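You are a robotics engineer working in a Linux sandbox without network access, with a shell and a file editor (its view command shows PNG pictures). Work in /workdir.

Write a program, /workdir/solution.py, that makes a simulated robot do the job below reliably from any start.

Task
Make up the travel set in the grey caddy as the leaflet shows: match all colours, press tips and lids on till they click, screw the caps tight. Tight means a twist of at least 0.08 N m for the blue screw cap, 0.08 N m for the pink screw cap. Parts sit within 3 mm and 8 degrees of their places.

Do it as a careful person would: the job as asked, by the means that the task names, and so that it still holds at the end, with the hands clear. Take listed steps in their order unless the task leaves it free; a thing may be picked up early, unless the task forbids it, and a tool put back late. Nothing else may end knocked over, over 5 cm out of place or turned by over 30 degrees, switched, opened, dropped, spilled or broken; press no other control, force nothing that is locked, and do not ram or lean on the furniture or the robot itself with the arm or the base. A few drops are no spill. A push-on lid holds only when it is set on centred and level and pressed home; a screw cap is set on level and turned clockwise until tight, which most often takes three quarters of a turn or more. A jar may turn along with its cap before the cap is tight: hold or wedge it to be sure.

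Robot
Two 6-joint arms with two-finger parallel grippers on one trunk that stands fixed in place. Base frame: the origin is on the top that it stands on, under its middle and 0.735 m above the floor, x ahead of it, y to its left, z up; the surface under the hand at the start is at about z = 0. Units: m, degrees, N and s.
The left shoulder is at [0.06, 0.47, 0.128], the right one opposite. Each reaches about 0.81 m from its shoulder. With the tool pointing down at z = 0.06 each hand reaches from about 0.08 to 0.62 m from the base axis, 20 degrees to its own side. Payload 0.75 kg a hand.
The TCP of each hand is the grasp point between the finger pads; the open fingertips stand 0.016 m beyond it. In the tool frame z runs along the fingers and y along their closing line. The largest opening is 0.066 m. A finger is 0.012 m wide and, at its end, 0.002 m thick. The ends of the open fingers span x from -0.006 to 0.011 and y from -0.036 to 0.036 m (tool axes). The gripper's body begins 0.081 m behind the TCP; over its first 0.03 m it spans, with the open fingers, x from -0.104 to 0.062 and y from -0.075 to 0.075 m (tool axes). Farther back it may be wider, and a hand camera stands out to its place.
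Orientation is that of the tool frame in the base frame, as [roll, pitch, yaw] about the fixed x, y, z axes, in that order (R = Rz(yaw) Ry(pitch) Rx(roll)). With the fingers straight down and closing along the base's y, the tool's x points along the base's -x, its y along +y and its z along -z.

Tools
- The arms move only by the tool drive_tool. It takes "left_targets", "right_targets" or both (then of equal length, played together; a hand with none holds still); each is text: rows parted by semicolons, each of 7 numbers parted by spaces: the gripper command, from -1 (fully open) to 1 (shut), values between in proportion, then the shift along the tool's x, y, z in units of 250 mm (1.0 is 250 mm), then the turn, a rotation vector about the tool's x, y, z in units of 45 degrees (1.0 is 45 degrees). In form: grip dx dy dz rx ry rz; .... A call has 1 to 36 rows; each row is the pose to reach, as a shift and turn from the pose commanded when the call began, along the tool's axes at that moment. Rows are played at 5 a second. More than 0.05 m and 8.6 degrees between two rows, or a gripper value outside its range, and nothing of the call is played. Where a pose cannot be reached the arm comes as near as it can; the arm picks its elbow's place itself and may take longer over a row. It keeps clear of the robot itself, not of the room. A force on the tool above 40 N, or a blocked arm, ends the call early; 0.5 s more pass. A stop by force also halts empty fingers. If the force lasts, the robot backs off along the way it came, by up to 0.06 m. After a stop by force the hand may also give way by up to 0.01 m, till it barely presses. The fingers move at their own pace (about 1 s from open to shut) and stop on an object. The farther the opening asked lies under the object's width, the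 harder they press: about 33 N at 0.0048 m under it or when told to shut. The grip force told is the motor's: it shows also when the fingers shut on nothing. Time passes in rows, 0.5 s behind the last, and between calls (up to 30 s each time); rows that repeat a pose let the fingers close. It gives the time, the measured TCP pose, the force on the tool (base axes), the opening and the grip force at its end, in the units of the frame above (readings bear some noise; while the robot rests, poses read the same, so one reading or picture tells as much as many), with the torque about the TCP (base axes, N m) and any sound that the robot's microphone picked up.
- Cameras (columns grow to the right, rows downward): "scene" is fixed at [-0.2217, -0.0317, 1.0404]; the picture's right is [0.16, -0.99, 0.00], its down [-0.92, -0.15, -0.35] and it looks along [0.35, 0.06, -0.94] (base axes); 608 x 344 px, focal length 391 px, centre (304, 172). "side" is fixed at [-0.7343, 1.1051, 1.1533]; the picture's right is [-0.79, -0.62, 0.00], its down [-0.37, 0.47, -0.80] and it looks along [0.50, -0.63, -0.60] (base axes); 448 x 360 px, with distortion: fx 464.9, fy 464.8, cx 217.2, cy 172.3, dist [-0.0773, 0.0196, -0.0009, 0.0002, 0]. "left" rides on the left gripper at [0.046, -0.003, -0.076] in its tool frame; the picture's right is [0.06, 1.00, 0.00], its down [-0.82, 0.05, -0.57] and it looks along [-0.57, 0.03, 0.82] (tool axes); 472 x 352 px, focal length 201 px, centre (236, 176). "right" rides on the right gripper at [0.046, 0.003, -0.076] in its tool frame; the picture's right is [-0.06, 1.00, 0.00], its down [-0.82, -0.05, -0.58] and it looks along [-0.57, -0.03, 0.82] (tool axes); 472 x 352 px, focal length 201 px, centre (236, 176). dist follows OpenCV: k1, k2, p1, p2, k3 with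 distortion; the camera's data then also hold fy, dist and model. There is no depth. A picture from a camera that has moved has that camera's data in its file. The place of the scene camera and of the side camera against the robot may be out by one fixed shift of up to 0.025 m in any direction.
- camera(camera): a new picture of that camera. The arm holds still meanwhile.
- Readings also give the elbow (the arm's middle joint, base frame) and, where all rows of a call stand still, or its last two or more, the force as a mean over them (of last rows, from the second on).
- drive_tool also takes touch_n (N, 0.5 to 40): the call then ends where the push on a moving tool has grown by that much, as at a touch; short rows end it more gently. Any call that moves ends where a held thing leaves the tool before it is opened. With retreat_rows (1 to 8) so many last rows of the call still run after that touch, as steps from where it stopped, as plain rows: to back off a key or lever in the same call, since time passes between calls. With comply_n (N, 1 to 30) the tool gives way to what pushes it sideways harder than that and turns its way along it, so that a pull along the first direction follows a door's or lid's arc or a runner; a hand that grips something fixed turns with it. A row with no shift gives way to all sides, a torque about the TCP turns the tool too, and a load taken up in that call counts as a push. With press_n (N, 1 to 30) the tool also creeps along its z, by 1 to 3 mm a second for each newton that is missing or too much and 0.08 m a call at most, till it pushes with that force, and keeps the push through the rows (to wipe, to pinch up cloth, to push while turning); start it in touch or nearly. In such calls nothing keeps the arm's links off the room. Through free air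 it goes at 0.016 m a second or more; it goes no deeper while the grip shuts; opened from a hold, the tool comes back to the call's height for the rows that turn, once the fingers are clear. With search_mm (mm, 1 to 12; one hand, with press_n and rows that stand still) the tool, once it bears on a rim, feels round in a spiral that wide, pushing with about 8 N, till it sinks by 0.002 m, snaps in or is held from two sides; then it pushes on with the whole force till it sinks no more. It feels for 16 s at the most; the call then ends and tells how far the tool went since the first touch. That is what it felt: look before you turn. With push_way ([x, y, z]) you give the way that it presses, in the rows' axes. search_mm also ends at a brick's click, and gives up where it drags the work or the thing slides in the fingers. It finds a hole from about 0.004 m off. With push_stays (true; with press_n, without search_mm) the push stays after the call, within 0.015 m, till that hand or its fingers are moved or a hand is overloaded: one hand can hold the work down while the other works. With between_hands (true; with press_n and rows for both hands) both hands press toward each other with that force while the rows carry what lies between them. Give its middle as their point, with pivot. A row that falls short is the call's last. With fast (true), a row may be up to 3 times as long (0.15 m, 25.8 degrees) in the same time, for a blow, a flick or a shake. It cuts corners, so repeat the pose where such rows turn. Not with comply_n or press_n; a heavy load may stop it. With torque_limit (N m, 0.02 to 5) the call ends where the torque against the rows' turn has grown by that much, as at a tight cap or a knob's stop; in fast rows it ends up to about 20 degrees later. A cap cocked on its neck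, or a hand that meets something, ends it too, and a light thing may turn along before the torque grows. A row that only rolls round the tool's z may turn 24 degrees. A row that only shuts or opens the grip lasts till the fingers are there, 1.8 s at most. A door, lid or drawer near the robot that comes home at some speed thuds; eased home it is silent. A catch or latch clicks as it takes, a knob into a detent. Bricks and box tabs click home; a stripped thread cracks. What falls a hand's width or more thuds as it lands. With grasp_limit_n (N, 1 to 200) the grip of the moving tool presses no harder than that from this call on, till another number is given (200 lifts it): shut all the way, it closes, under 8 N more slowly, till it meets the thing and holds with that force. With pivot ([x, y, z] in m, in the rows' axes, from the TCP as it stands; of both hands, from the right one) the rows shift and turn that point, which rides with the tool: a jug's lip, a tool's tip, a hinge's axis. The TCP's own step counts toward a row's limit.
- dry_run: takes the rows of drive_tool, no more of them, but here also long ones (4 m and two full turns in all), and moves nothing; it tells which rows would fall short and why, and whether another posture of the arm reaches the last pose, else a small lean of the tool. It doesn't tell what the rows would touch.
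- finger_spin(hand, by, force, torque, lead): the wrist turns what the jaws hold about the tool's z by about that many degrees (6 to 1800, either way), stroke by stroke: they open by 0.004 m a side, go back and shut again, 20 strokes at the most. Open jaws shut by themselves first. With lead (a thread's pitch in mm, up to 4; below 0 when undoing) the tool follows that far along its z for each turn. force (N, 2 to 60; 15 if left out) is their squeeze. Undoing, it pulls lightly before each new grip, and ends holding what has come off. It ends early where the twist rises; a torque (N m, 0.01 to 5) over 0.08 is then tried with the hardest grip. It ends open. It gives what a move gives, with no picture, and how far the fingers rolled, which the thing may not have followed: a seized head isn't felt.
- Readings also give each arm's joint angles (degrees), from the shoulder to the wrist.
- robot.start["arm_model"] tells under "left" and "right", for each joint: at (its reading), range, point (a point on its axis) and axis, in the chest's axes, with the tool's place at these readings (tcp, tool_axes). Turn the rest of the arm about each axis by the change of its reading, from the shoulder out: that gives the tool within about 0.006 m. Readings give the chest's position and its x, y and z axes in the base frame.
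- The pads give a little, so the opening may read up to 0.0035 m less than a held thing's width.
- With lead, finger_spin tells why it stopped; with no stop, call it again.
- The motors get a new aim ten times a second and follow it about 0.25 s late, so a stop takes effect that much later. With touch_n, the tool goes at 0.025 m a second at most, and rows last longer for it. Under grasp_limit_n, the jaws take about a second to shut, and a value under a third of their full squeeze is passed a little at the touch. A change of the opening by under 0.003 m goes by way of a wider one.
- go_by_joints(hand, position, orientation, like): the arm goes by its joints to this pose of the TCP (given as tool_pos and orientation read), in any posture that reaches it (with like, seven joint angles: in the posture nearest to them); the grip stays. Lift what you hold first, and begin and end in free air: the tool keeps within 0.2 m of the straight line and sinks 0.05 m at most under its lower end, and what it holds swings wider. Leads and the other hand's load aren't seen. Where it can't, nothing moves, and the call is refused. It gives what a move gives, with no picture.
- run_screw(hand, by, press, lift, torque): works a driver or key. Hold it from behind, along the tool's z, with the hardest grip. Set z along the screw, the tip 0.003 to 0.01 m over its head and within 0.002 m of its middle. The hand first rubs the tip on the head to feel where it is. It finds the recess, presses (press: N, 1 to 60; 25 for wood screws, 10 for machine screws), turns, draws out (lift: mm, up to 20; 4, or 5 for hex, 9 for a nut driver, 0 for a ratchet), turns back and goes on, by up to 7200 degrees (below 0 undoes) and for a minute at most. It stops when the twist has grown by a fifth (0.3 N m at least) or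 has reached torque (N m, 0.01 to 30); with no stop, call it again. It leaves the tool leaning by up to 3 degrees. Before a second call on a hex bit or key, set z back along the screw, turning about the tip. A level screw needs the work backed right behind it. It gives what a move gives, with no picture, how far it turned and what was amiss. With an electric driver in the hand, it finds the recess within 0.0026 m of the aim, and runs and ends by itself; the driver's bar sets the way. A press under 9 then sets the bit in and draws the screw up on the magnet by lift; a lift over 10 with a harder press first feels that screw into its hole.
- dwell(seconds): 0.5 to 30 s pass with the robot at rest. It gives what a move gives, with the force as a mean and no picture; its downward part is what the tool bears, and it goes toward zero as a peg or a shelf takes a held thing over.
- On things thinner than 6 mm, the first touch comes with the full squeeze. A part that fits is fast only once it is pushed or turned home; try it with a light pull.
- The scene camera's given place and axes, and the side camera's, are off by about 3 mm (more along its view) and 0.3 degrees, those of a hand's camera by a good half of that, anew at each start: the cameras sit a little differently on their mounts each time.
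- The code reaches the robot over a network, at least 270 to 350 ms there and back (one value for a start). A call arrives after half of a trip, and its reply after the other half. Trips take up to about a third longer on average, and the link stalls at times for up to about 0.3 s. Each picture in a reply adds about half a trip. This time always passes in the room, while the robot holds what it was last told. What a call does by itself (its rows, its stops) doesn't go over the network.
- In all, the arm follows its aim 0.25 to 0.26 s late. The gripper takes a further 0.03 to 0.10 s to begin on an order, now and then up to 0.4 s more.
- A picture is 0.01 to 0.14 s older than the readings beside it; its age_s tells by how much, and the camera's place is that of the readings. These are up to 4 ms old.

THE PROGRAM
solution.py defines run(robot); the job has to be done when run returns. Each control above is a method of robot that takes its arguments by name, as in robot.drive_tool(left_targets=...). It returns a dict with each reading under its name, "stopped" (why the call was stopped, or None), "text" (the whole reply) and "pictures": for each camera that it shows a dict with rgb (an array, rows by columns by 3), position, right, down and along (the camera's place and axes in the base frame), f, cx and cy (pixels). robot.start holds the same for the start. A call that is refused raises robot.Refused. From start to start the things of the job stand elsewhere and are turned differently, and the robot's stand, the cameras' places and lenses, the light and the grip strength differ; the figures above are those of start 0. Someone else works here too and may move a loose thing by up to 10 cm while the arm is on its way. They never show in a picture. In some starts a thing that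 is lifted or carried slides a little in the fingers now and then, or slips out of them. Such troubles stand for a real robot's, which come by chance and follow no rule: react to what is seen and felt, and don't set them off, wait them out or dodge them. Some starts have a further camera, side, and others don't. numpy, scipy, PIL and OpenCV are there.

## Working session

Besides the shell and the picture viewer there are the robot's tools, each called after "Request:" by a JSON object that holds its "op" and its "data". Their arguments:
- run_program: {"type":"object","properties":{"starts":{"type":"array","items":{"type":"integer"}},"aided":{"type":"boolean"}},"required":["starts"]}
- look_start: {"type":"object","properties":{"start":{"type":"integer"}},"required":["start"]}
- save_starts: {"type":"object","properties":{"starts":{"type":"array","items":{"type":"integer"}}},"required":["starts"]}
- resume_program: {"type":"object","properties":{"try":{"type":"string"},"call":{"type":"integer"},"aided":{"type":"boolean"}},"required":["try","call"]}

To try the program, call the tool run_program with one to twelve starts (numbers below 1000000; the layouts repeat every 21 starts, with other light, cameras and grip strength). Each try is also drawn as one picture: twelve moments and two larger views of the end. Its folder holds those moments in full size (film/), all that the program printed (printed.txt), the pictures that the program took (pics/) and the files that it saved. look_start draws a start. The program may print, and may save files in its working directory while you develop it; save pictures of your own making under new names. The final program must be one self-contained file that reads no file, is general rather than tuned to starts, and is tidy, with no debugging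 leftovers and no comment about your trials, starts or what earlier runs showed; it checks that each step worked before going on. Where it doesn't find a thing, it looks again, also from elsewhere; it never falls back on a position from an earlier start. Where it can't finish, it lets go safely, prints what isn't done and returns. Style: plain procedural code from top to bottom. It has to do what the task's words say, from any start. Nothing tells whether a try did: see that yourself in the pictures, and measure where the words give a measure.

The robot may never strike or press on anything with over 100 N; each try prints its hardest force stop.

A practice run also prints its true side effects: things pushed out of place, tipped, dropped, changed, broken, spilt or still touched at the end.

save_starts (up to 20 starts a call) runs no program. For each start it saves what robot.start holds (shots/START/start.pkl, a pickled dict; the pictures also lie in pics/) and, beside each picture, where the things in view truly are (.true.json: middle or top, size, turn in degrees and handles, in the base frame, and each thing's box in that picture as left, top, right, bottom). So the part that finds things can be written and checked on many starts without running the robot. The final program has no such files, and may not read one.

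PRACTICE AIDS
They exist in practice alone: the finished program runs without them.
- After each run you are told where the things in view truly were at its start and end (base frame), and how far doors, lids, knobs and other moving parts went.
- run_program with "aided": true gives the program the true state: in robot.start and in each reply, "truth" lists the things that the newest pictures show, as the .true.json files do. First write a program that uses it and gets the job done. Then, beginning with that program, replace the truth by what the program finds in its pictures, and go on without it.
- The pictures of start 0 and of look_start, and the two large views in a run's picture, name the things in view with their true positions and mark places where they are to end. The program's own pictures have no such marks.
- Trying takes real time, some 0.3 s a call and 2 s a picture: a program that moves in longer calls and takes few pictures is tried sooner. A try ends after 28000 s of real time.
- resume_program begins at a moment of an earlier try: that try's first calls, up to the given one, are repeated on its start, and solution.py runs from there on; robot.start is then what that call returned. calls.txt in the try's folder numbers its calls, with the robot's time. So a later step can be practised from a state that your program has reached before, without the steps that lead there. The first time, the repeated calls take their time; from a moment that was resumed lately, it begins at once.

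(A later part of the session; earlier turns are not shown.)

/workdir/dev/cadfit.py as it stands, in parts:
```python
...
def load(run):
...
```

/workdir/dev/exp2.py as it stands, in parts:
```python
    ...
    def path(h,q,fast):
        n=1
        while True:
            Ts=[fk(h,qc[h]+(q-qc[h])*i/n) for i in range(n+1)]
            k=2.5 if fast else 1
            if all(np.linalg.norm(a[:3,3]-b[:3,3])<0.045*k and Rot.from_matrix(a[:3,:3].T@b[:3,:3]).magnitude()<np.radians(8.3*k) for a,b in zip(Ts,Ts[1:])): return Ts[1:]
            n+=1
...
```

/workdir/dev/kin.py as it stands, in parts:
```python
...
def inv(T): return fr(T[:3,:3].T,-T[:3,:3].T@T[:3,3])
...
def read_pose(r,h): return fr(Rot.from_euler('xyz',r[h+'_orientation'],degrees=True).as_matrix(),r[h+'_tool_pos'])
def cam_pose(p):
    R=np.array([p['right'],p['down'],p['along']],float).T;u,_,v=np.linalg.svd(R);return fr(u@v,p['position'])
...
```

View /workdir/v/a.png

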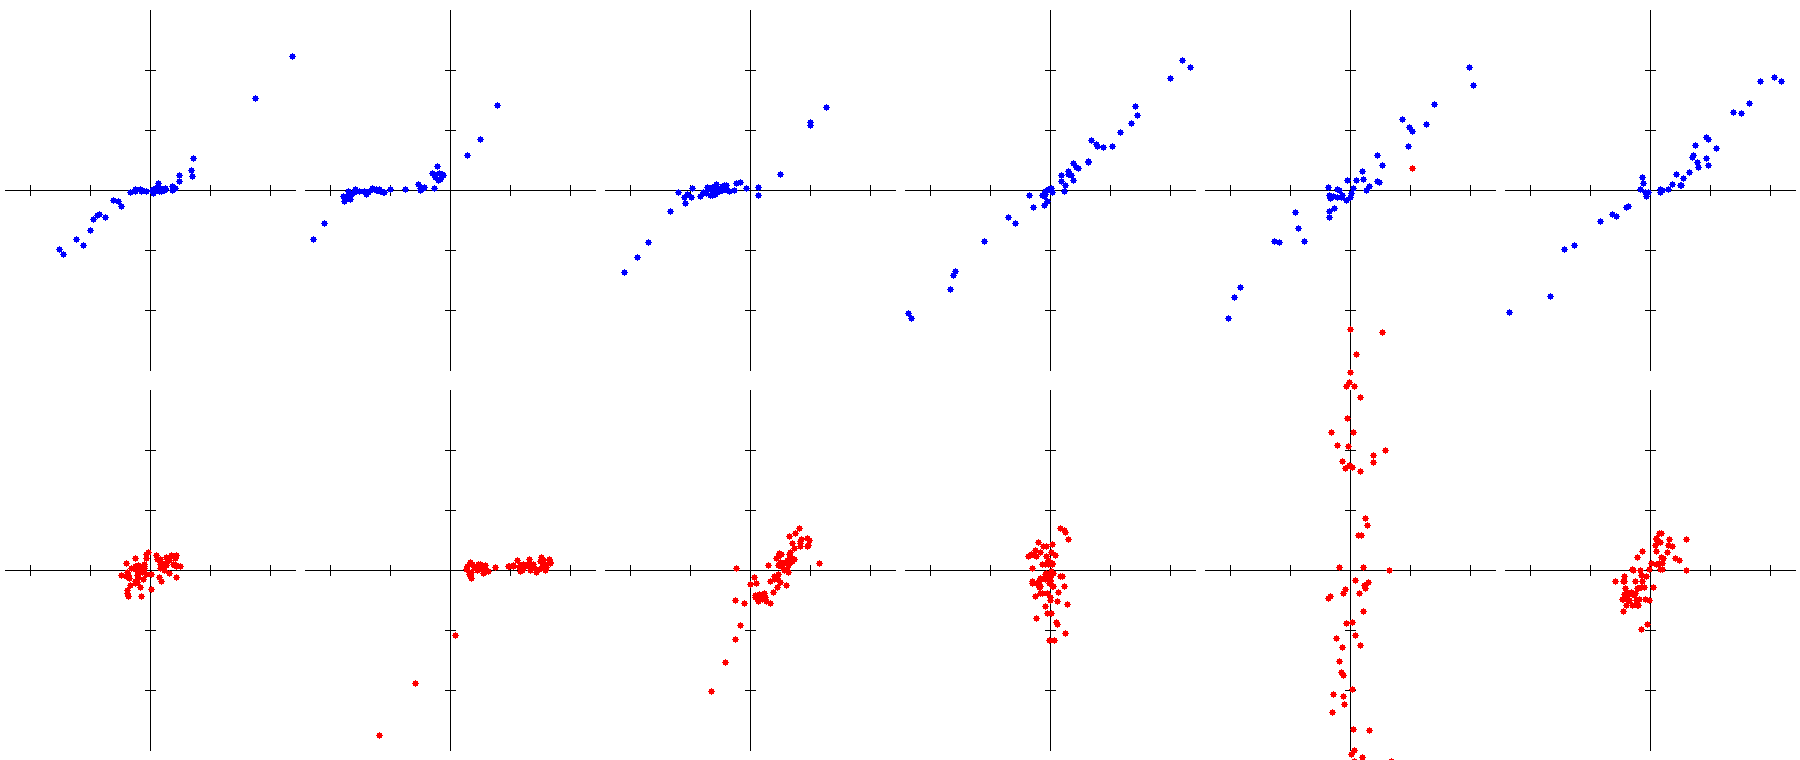

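View /workdir/v/b.png

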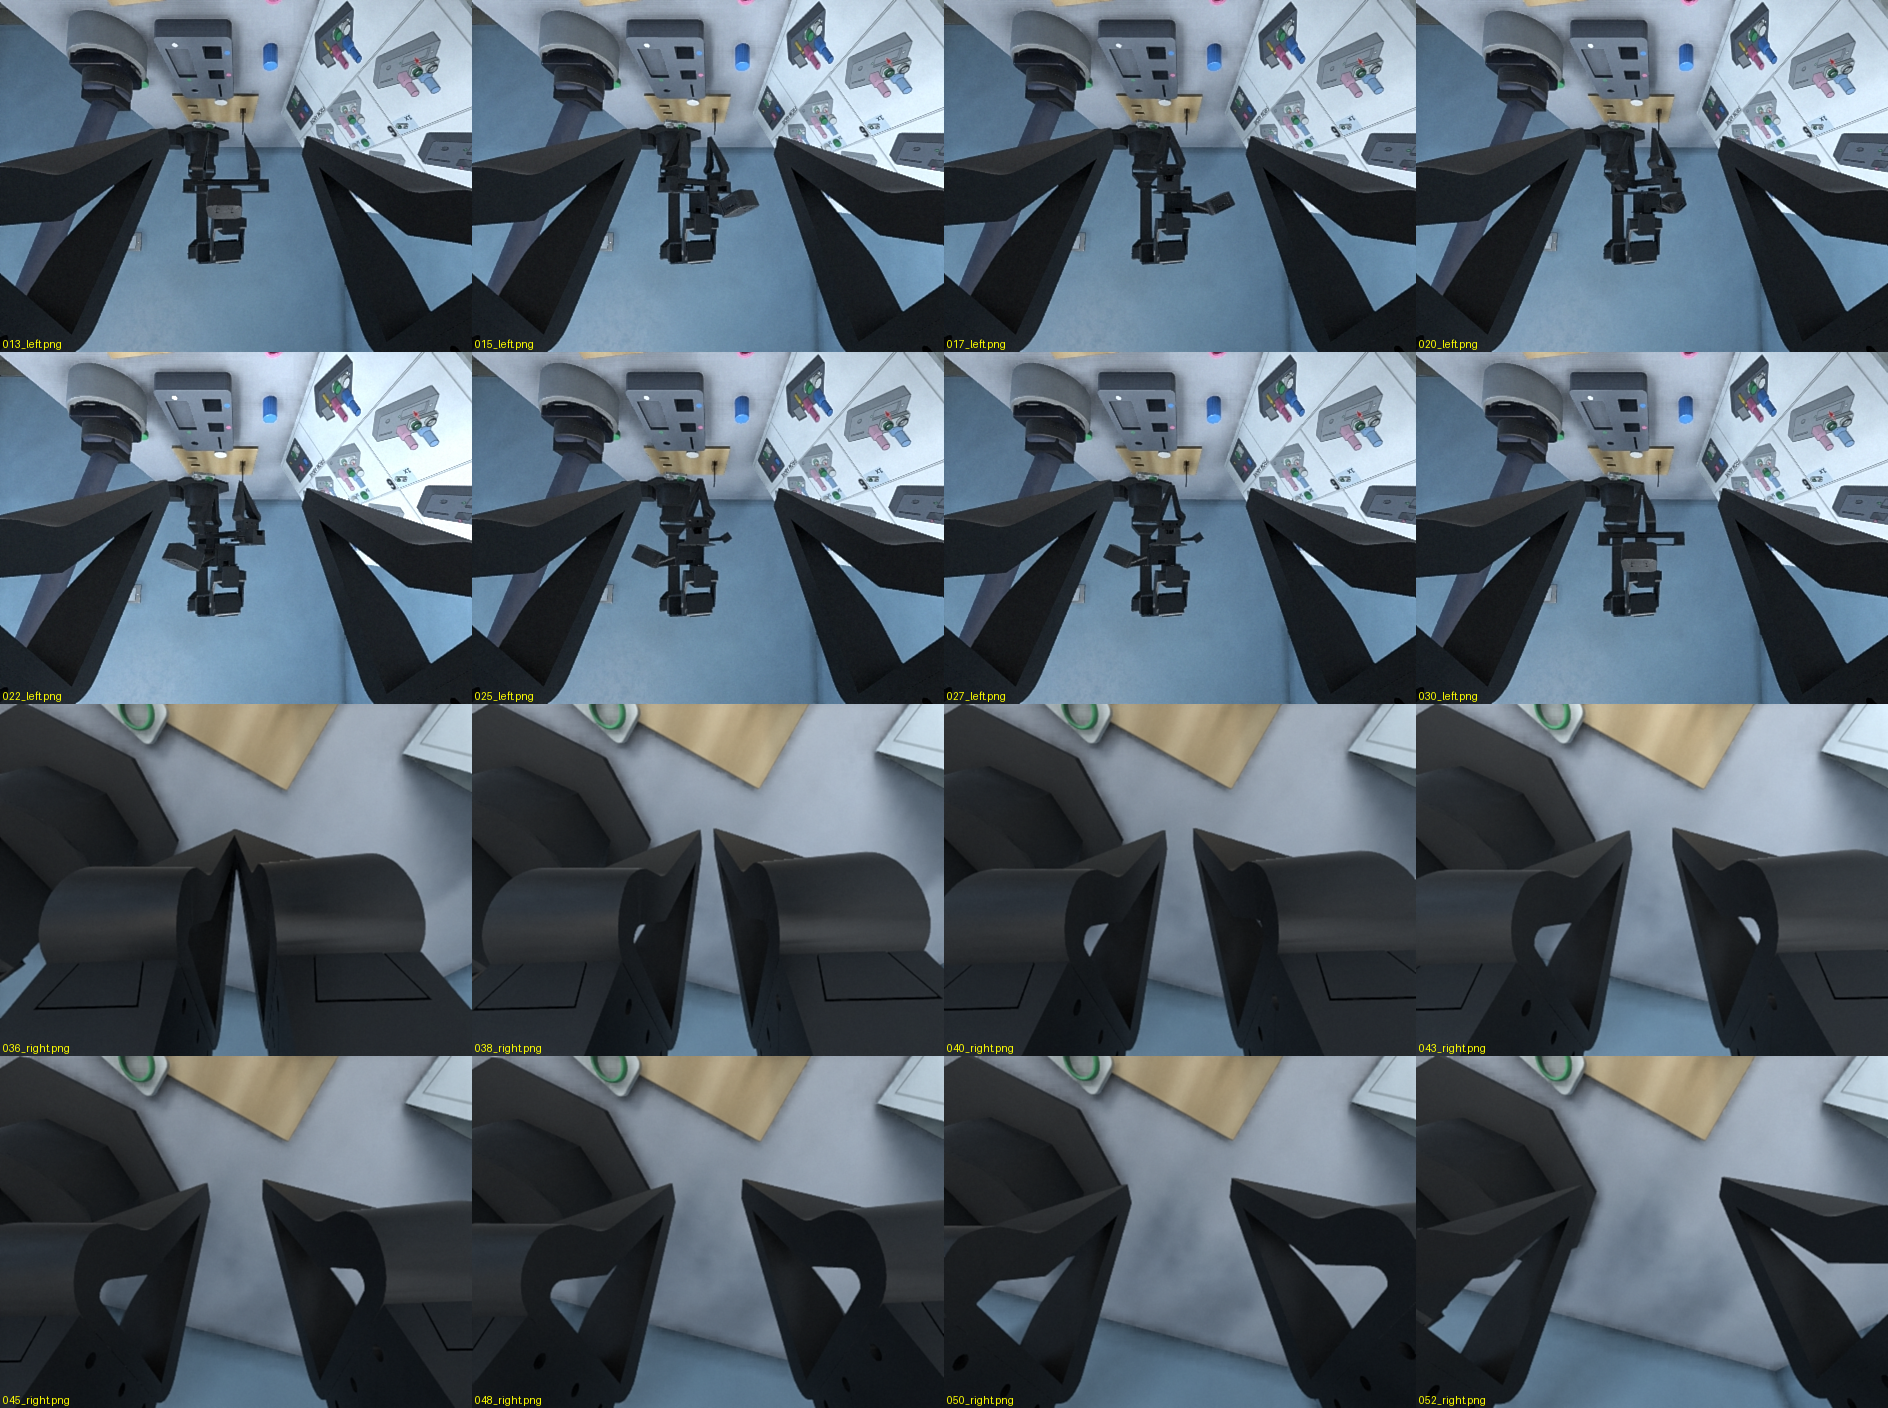

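```bash
cd /workdir; cat > t4.py <<'EOF'
import sys;sys.path.insert(0,'dev')
from kin import *
import pickle,cv2
log=pickle.load(open('runs/005_start0/log.pkl','rb'))
out=[];k=0
for i,e in enumerate(log):
    if e[0]=='cam' and e[1]=='left':
        p=e[2]['pictures']['left'];T=read_pose(log[i-1][4],'right');k+=1
        if k not in(1,3,7,8): continue
        a,z=np.meshgrid(np.arange(-130,100,0.5),np.arange(-250,40,0.5))
        P=np.stack([a*0,a,z] if k in(1,8) else [a,a*0,z],-1)/1000@T[:3,:3].T+T[:3,3]
        P=(P-p['position'])@cam_pose(p)[:3,:3]
        u=(P[...,:2]/P[...,2:]*p['f']+[p['cx']-.5,p['cy']-.5]).astype(np.float32)
        o=cv2.remap((255*(p['rgb']/255.)**0.55).astype(np.uint8),u,None,cv2.INTER_CUBIC)
        for x in range(-120,100,20):
            for zz in range(-240,40,20): cv2.circle(o,((x+130)*2,(zz+250)*2),2 if x*zz else 3,(255,0,0) if x*zz else (255,255,0),-1)
        out.append(o)
cv2.imwrite('v/a.png',np.hstack(out)[...,::-1])
EOF
python3 t4.py
```

```text
(no output)
```

View /workdir/v/a.png

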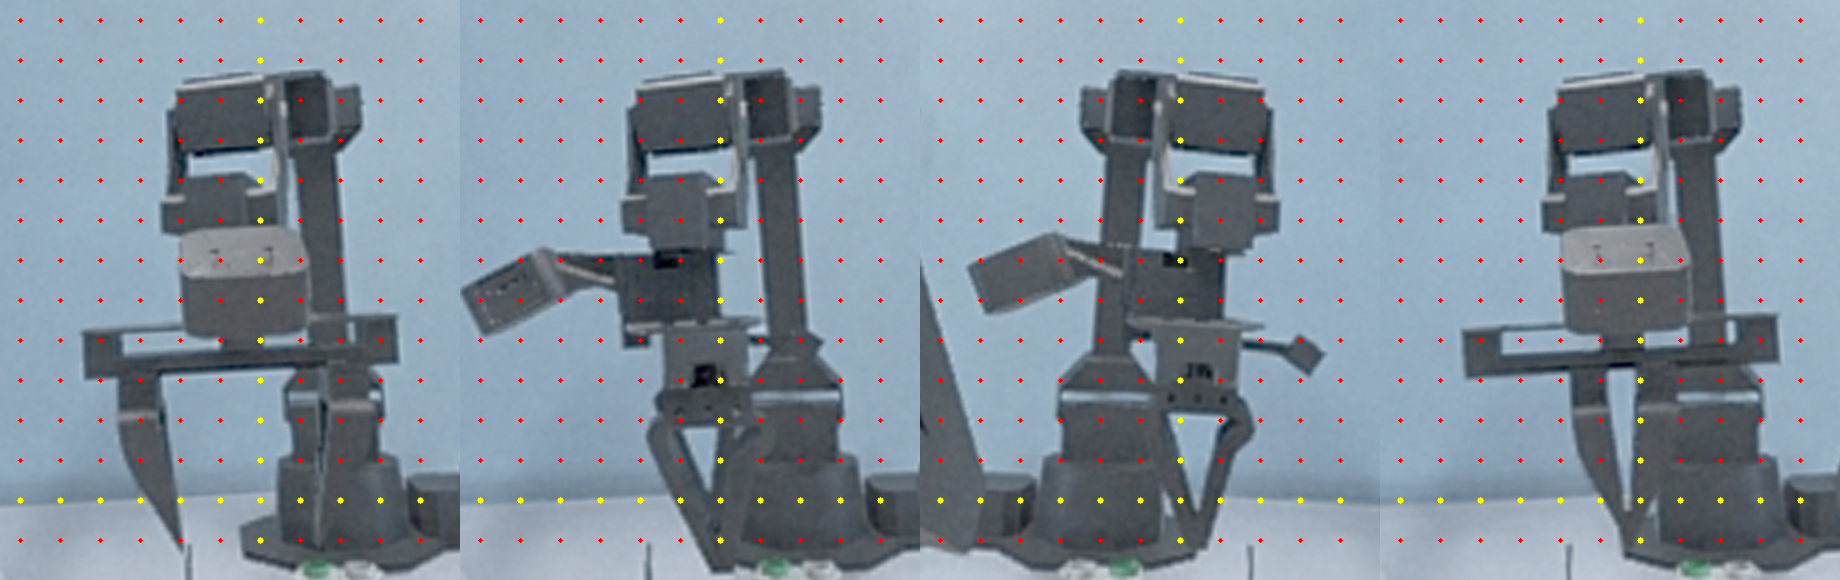

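```bash
cd /workdir; python3 - <<'EOF'
from PIL import Image
P='runs/003_start0/pics/';Q='runs/004_start13/pics/'
cr=[(P+'022_left.png',(155,60,225,150)),(P+'022_left.png',(265,55,335,145)),(P+'024_left.png',(160,68,230,158)),(P+'024_left.png',(255,45,325,135)),
(P+'015_right.png',(185,35,275,165)),(P+'017_right.png',(172,80,262,190)),(P+'024_left.png',(205,60,275,150)),(Q+'059_left.png',(180,150,250,240))]
W=Image.new('RGB',(1820,1200))
for i,(f,b) in enumerate(cr):
    im=Image.open(f).crop(b);s=455/im.width;W.paste(im.resize((455,int(im.height*s)),Image.NEAREST),((i%4)*455,(i//4)*590))
W.save('v/a.png')
EOF
```

```text
(no output)
```

View /workdir/v/a.png

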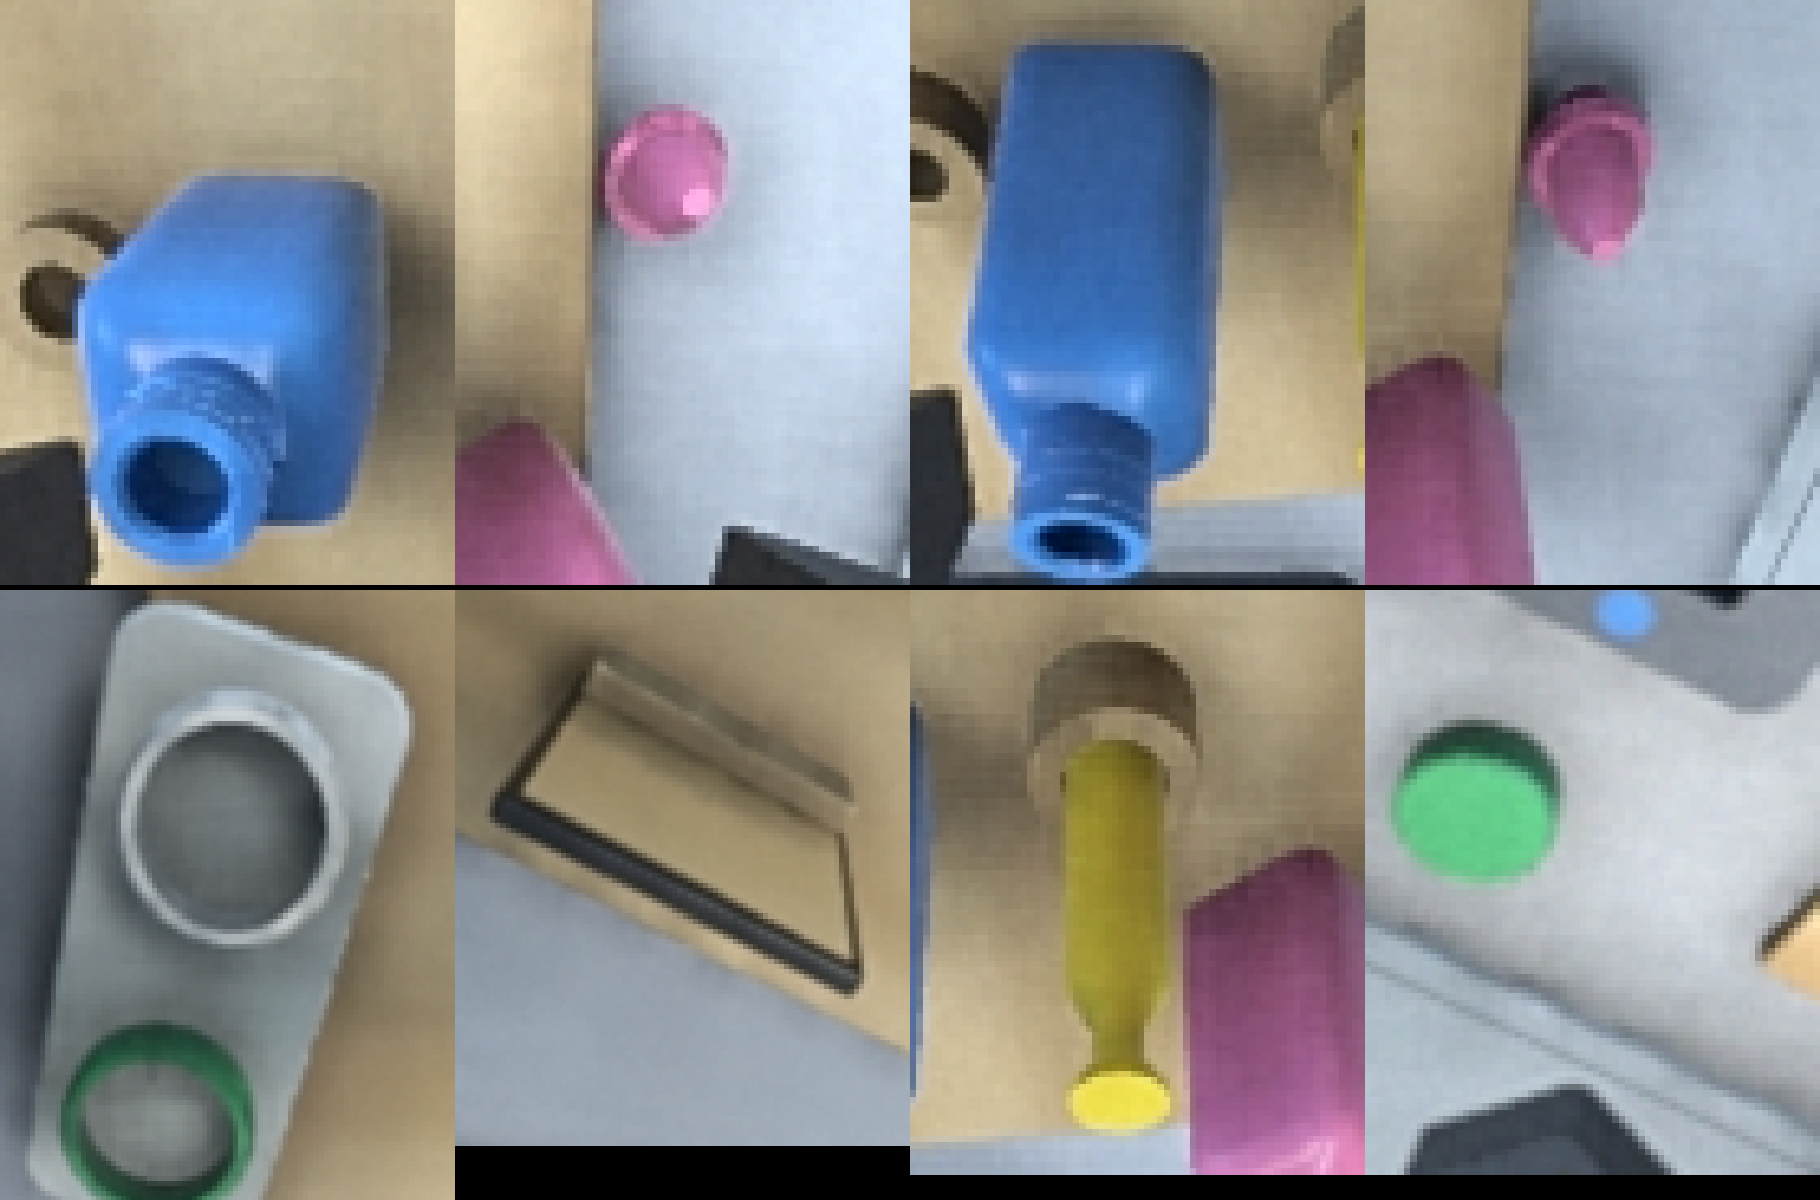

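```bash
cd /workdir; cat > t5.py <<'EOF'
import sys;sys.path.insert(0,'dev')
from kin import *
import pickle,cv2
np.set_printoptions(precision=1,suppress=True,linewidth=190)
log=pickle.load(open('runs/005_start0/log.pkl','rb'));st=log[0][1]
X=inv(read_pose(st,'right'))@cam_pose(st['pictures']['right'])
ims=[(log[i-1][4]['right_grip_width'],e[2]['pictures']['right']['rgb']) for i,e in enumerate(log) if e[0]=='cam' and e[1]=='right']
out=[]
for w,im in ims[2::1]:
    m=(cv2.GaussianBlur(im,(0,0),0.6).max(2)<88).astype(np.uint8);m[:110]=0;m[:,:236]=0
    c=max(cv2.findContours(m,cv2.RETR_EXTERNAL,cv2.CHAIN_APPROX_NONE)[0],key=len)
    print(w,cv2.approxPolyDP(c,1.2,True)[:,0].tolist())
for w,im in (ims[2],ims[5],ims[7]):
    o=cv2.resize((255*(im[110:,236:]/255.)**0.5).astype(np.uint8),None,fx=2.6,fy=2.6,interpolation=cv2.INTER_CUBIC)
    for x in range(240,472,20):
        for y in range(120,352,20): cv2.circle(o,(int((x-235.5)*2.6),int((y-109.5)*2.6)),2,(255,0,0) if x%100 and y%100 else (255,255,0),-1)
    out.append(o)
cv2.imwrite('v/a.png',np.hstack(out)[...,::-1]);print(X*1000)
EOF
python3 t5.py
```

```text
0.013 [[250, 125], [250, 147], [277, 274], [280, 295], [291, 336], [294, 342], [299, 345], [300, 351], [471, 351], [471, 176], [464, 167], [450, 156], [428, 148], [407, 148], [347, 154], [258, 126]]
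0.02 [[257, 125], [258, 149], [294, 304], [302, 331], [306, 339], [314, 345], [315, 350], [471, 351], [471, 153], [457, 148], [436, 147], [361, 154], [356, 151], [281, 130]]
0.026 [[263, 124], [263, 146], [296, 270], [303, 303], [316, 338], [321, 343], [326, 344], [328, 351], [471, 351], [471, 145], [453, 145], [375, 153], [276, 126]]
0.033 [[272, 123], [270, 125], [271, 148], [309, 277], [315, 304], [322, 324], [329, 337], [334, 342], [340, 343], [343, 351], [471, 351], [471, 144], [423, 150], [389, 152]]
0.049 [[289, 122], [287, 126], [286, 142], [328, 259], [344, 310], [357, 334], [364, 341], [373, 343], [377, 351], [471, 351], [471, 147], [426, 151]]
0.066 [[306, 122], [304, 134], [305, 145], [365, 285], [374, 310], [383, 326], [396, 339], [410, 342], [416, 351], [471, 351], [471, 259], [445, 282], [413, 235], [354, 173], [356, 171], [411, 206], [471, 206], [471, 149]]
[[ -60.9 -816.3 -574.4   46.3]
 [ 998.1  -50.   -34.8    2.3]
 [  -0.3 -575.5  817.8  -76. ]
 [   0.     0.     0.  1000. ]]
```

View /workdir/v/a.png

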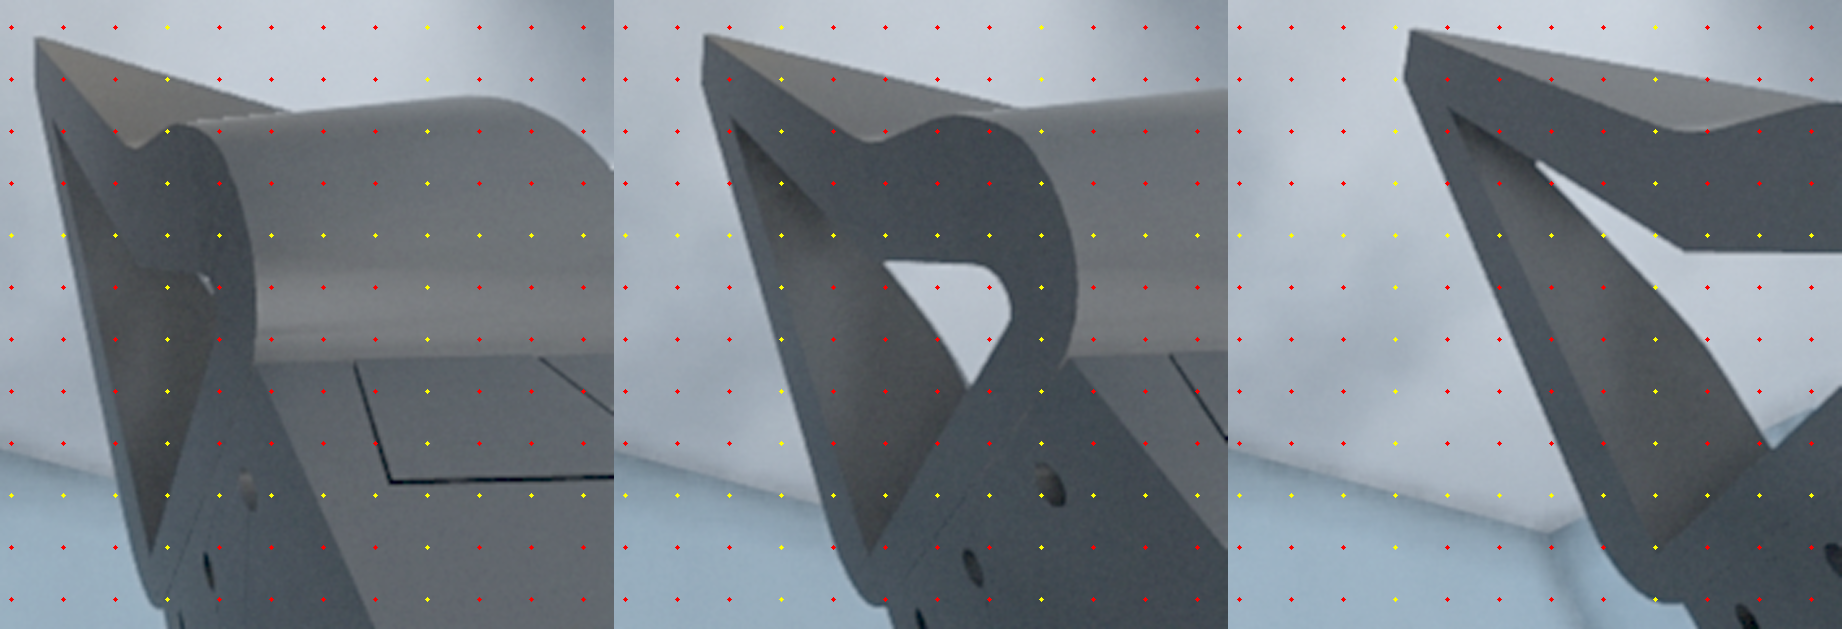

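```bash
cd /workdir; ls; ls dev runs shots v | head -120; cat dev/kin.py
```

```text
dev
mont.py
pics
runs
shots
solution.py
start0
t1.py
t2.py
t3.py
t4.py
t5.py
v
dev:
cadfit.py
collect1.py
errfit.py
exp2.py
kin.py
topdown.py

runs:
002_start0
003_start0
004_start0
004_start13
004_start2
004_start6
005_start0

shots:
0
1
10
11
12
13
14
15
16
17
18
19
2
3
4
5
6
7
8
9

v:
V.pkl
a.png
all.txt
b.png
m0.png
m1.png
import numpy as np
from scipy.spatial.transform import Rotation as Rot
SIGN={'left':-1.0,'right':1.0}
SHOULDER={'left':np.array([0.06,0.47,0.128]),'right':np.array([0.06,-0.47,0.128])}
LIM=np.radians([[-175,175],[-104,70],[2,178],[-175,175],[-105,126],[-175,175]])
def rx(a):
    c,s=np.cos(a),np.sin(a);return np.array([[1,0,0],[0,c,-s],[0,s,c]])
def ry(a):
    c,s=np.cos(a),np.sin(a);return np.array([[c,0,s],[0,1,0],[-s,0,c]])
def rz(a):
    c,s=np.cos(a),np.sin(a);return np.array([[c,-s,0],[s,c,0],[0,0,1]])
def fr(R=np.eye(3),p=(0,0,0)):
    T=np.eye(4);T[:3,:3]=R;T[:3,3]=p;return T
def inv(T): return fr(T[:3,:3].T,-T[:3,:3].T@T[:3,3])
TOOLR=Rot.from_rotvec([0,-0.0008,0]).as_matrix()
def chain(h,q):
    s=SIGN[h];R=rz(s*q[0]);p=SHOULDER[h];ax=[np.array([0,0,s]),R[:,1]];pt=[p,p]
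    R=R@ry(q[1]);p=p+R@[0.05955,0,0.3];ax.append(R[:,1]);pt.append(p)
    R=R@ry(q[2]);p=p+R[:,2]*0.3;ax.append(s*R[:,2]);pt.append(p)
    R=R@rz(s*q[3]);ax.append(R[:,1]);pt.append(p)
    R=R@ry(q[4]);ax.append(s*R[:,2]);pt.append(p)
    R=R@rz(s*q[5]+s*0.0008)
    return fr(R@TOOLR,p+R[:,2]*0.1998),np.array(ax),np.array(pt)
def fk(h,q): return chain(h,q)[0]
def jac(h,q):
    T,ax,pt=chain(h,q);return np.vstack([np.cross(ax,T[:3,3]-pt).T,ax.T])
def ik(h,T):
    s=SIGN[h];Rt=T[:3,:3]@TOOLR.T;w=T[:3,3]-Rt[:,2]*0.1998-SHOULDER[h]
    a=np.arctan2(w[1],w[0]);r=np.hypot(w[0],w[1]);d=np.hypot(r,w[2]);L=np.hypot(0.05955,0.3);b=np.arctan2(0.05955,0.3)
    c=(d*d-L*L-0.09)/(2*L*0.3)
    if abs(c)>1: return None
    e=np.arccos(c);q1=np.arctan2(r,w[2])-np.arctan2(0.3*np.sin(e),L+0.3*c)-b;q2=e+b
    M=(rz(a)@ry(q1+q2)).T@Rt
    q=np.array([s*a,q1,q2,s*np.arctan2(M[1,2],M[0,2]),np.arccos(np.clip(M[2,2],-1,1)),s*np.arctan2(M[2,1],-M[2,0])-0.0008])
    return q
def read_pose(r,h): return fr(Rot.from_euler('xyz',r[h+'_orientation'],degrees=True).as_matrix(),r[h+'_tool_pos'])
def cam_pose(p):
    R=np.array([p['right'],p['down'],p['along']],float).T;u,_,v=np.linalg.svd(R);return fr(u@v,p['position'])
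def down(p,yaw,pitch=0,roll=0):
    return fr(rz(np.radians(yaw))@ry(np.radians(pitch))@rx(np.radians(roll))@np.diag([-1.,1,-1]),p)
```

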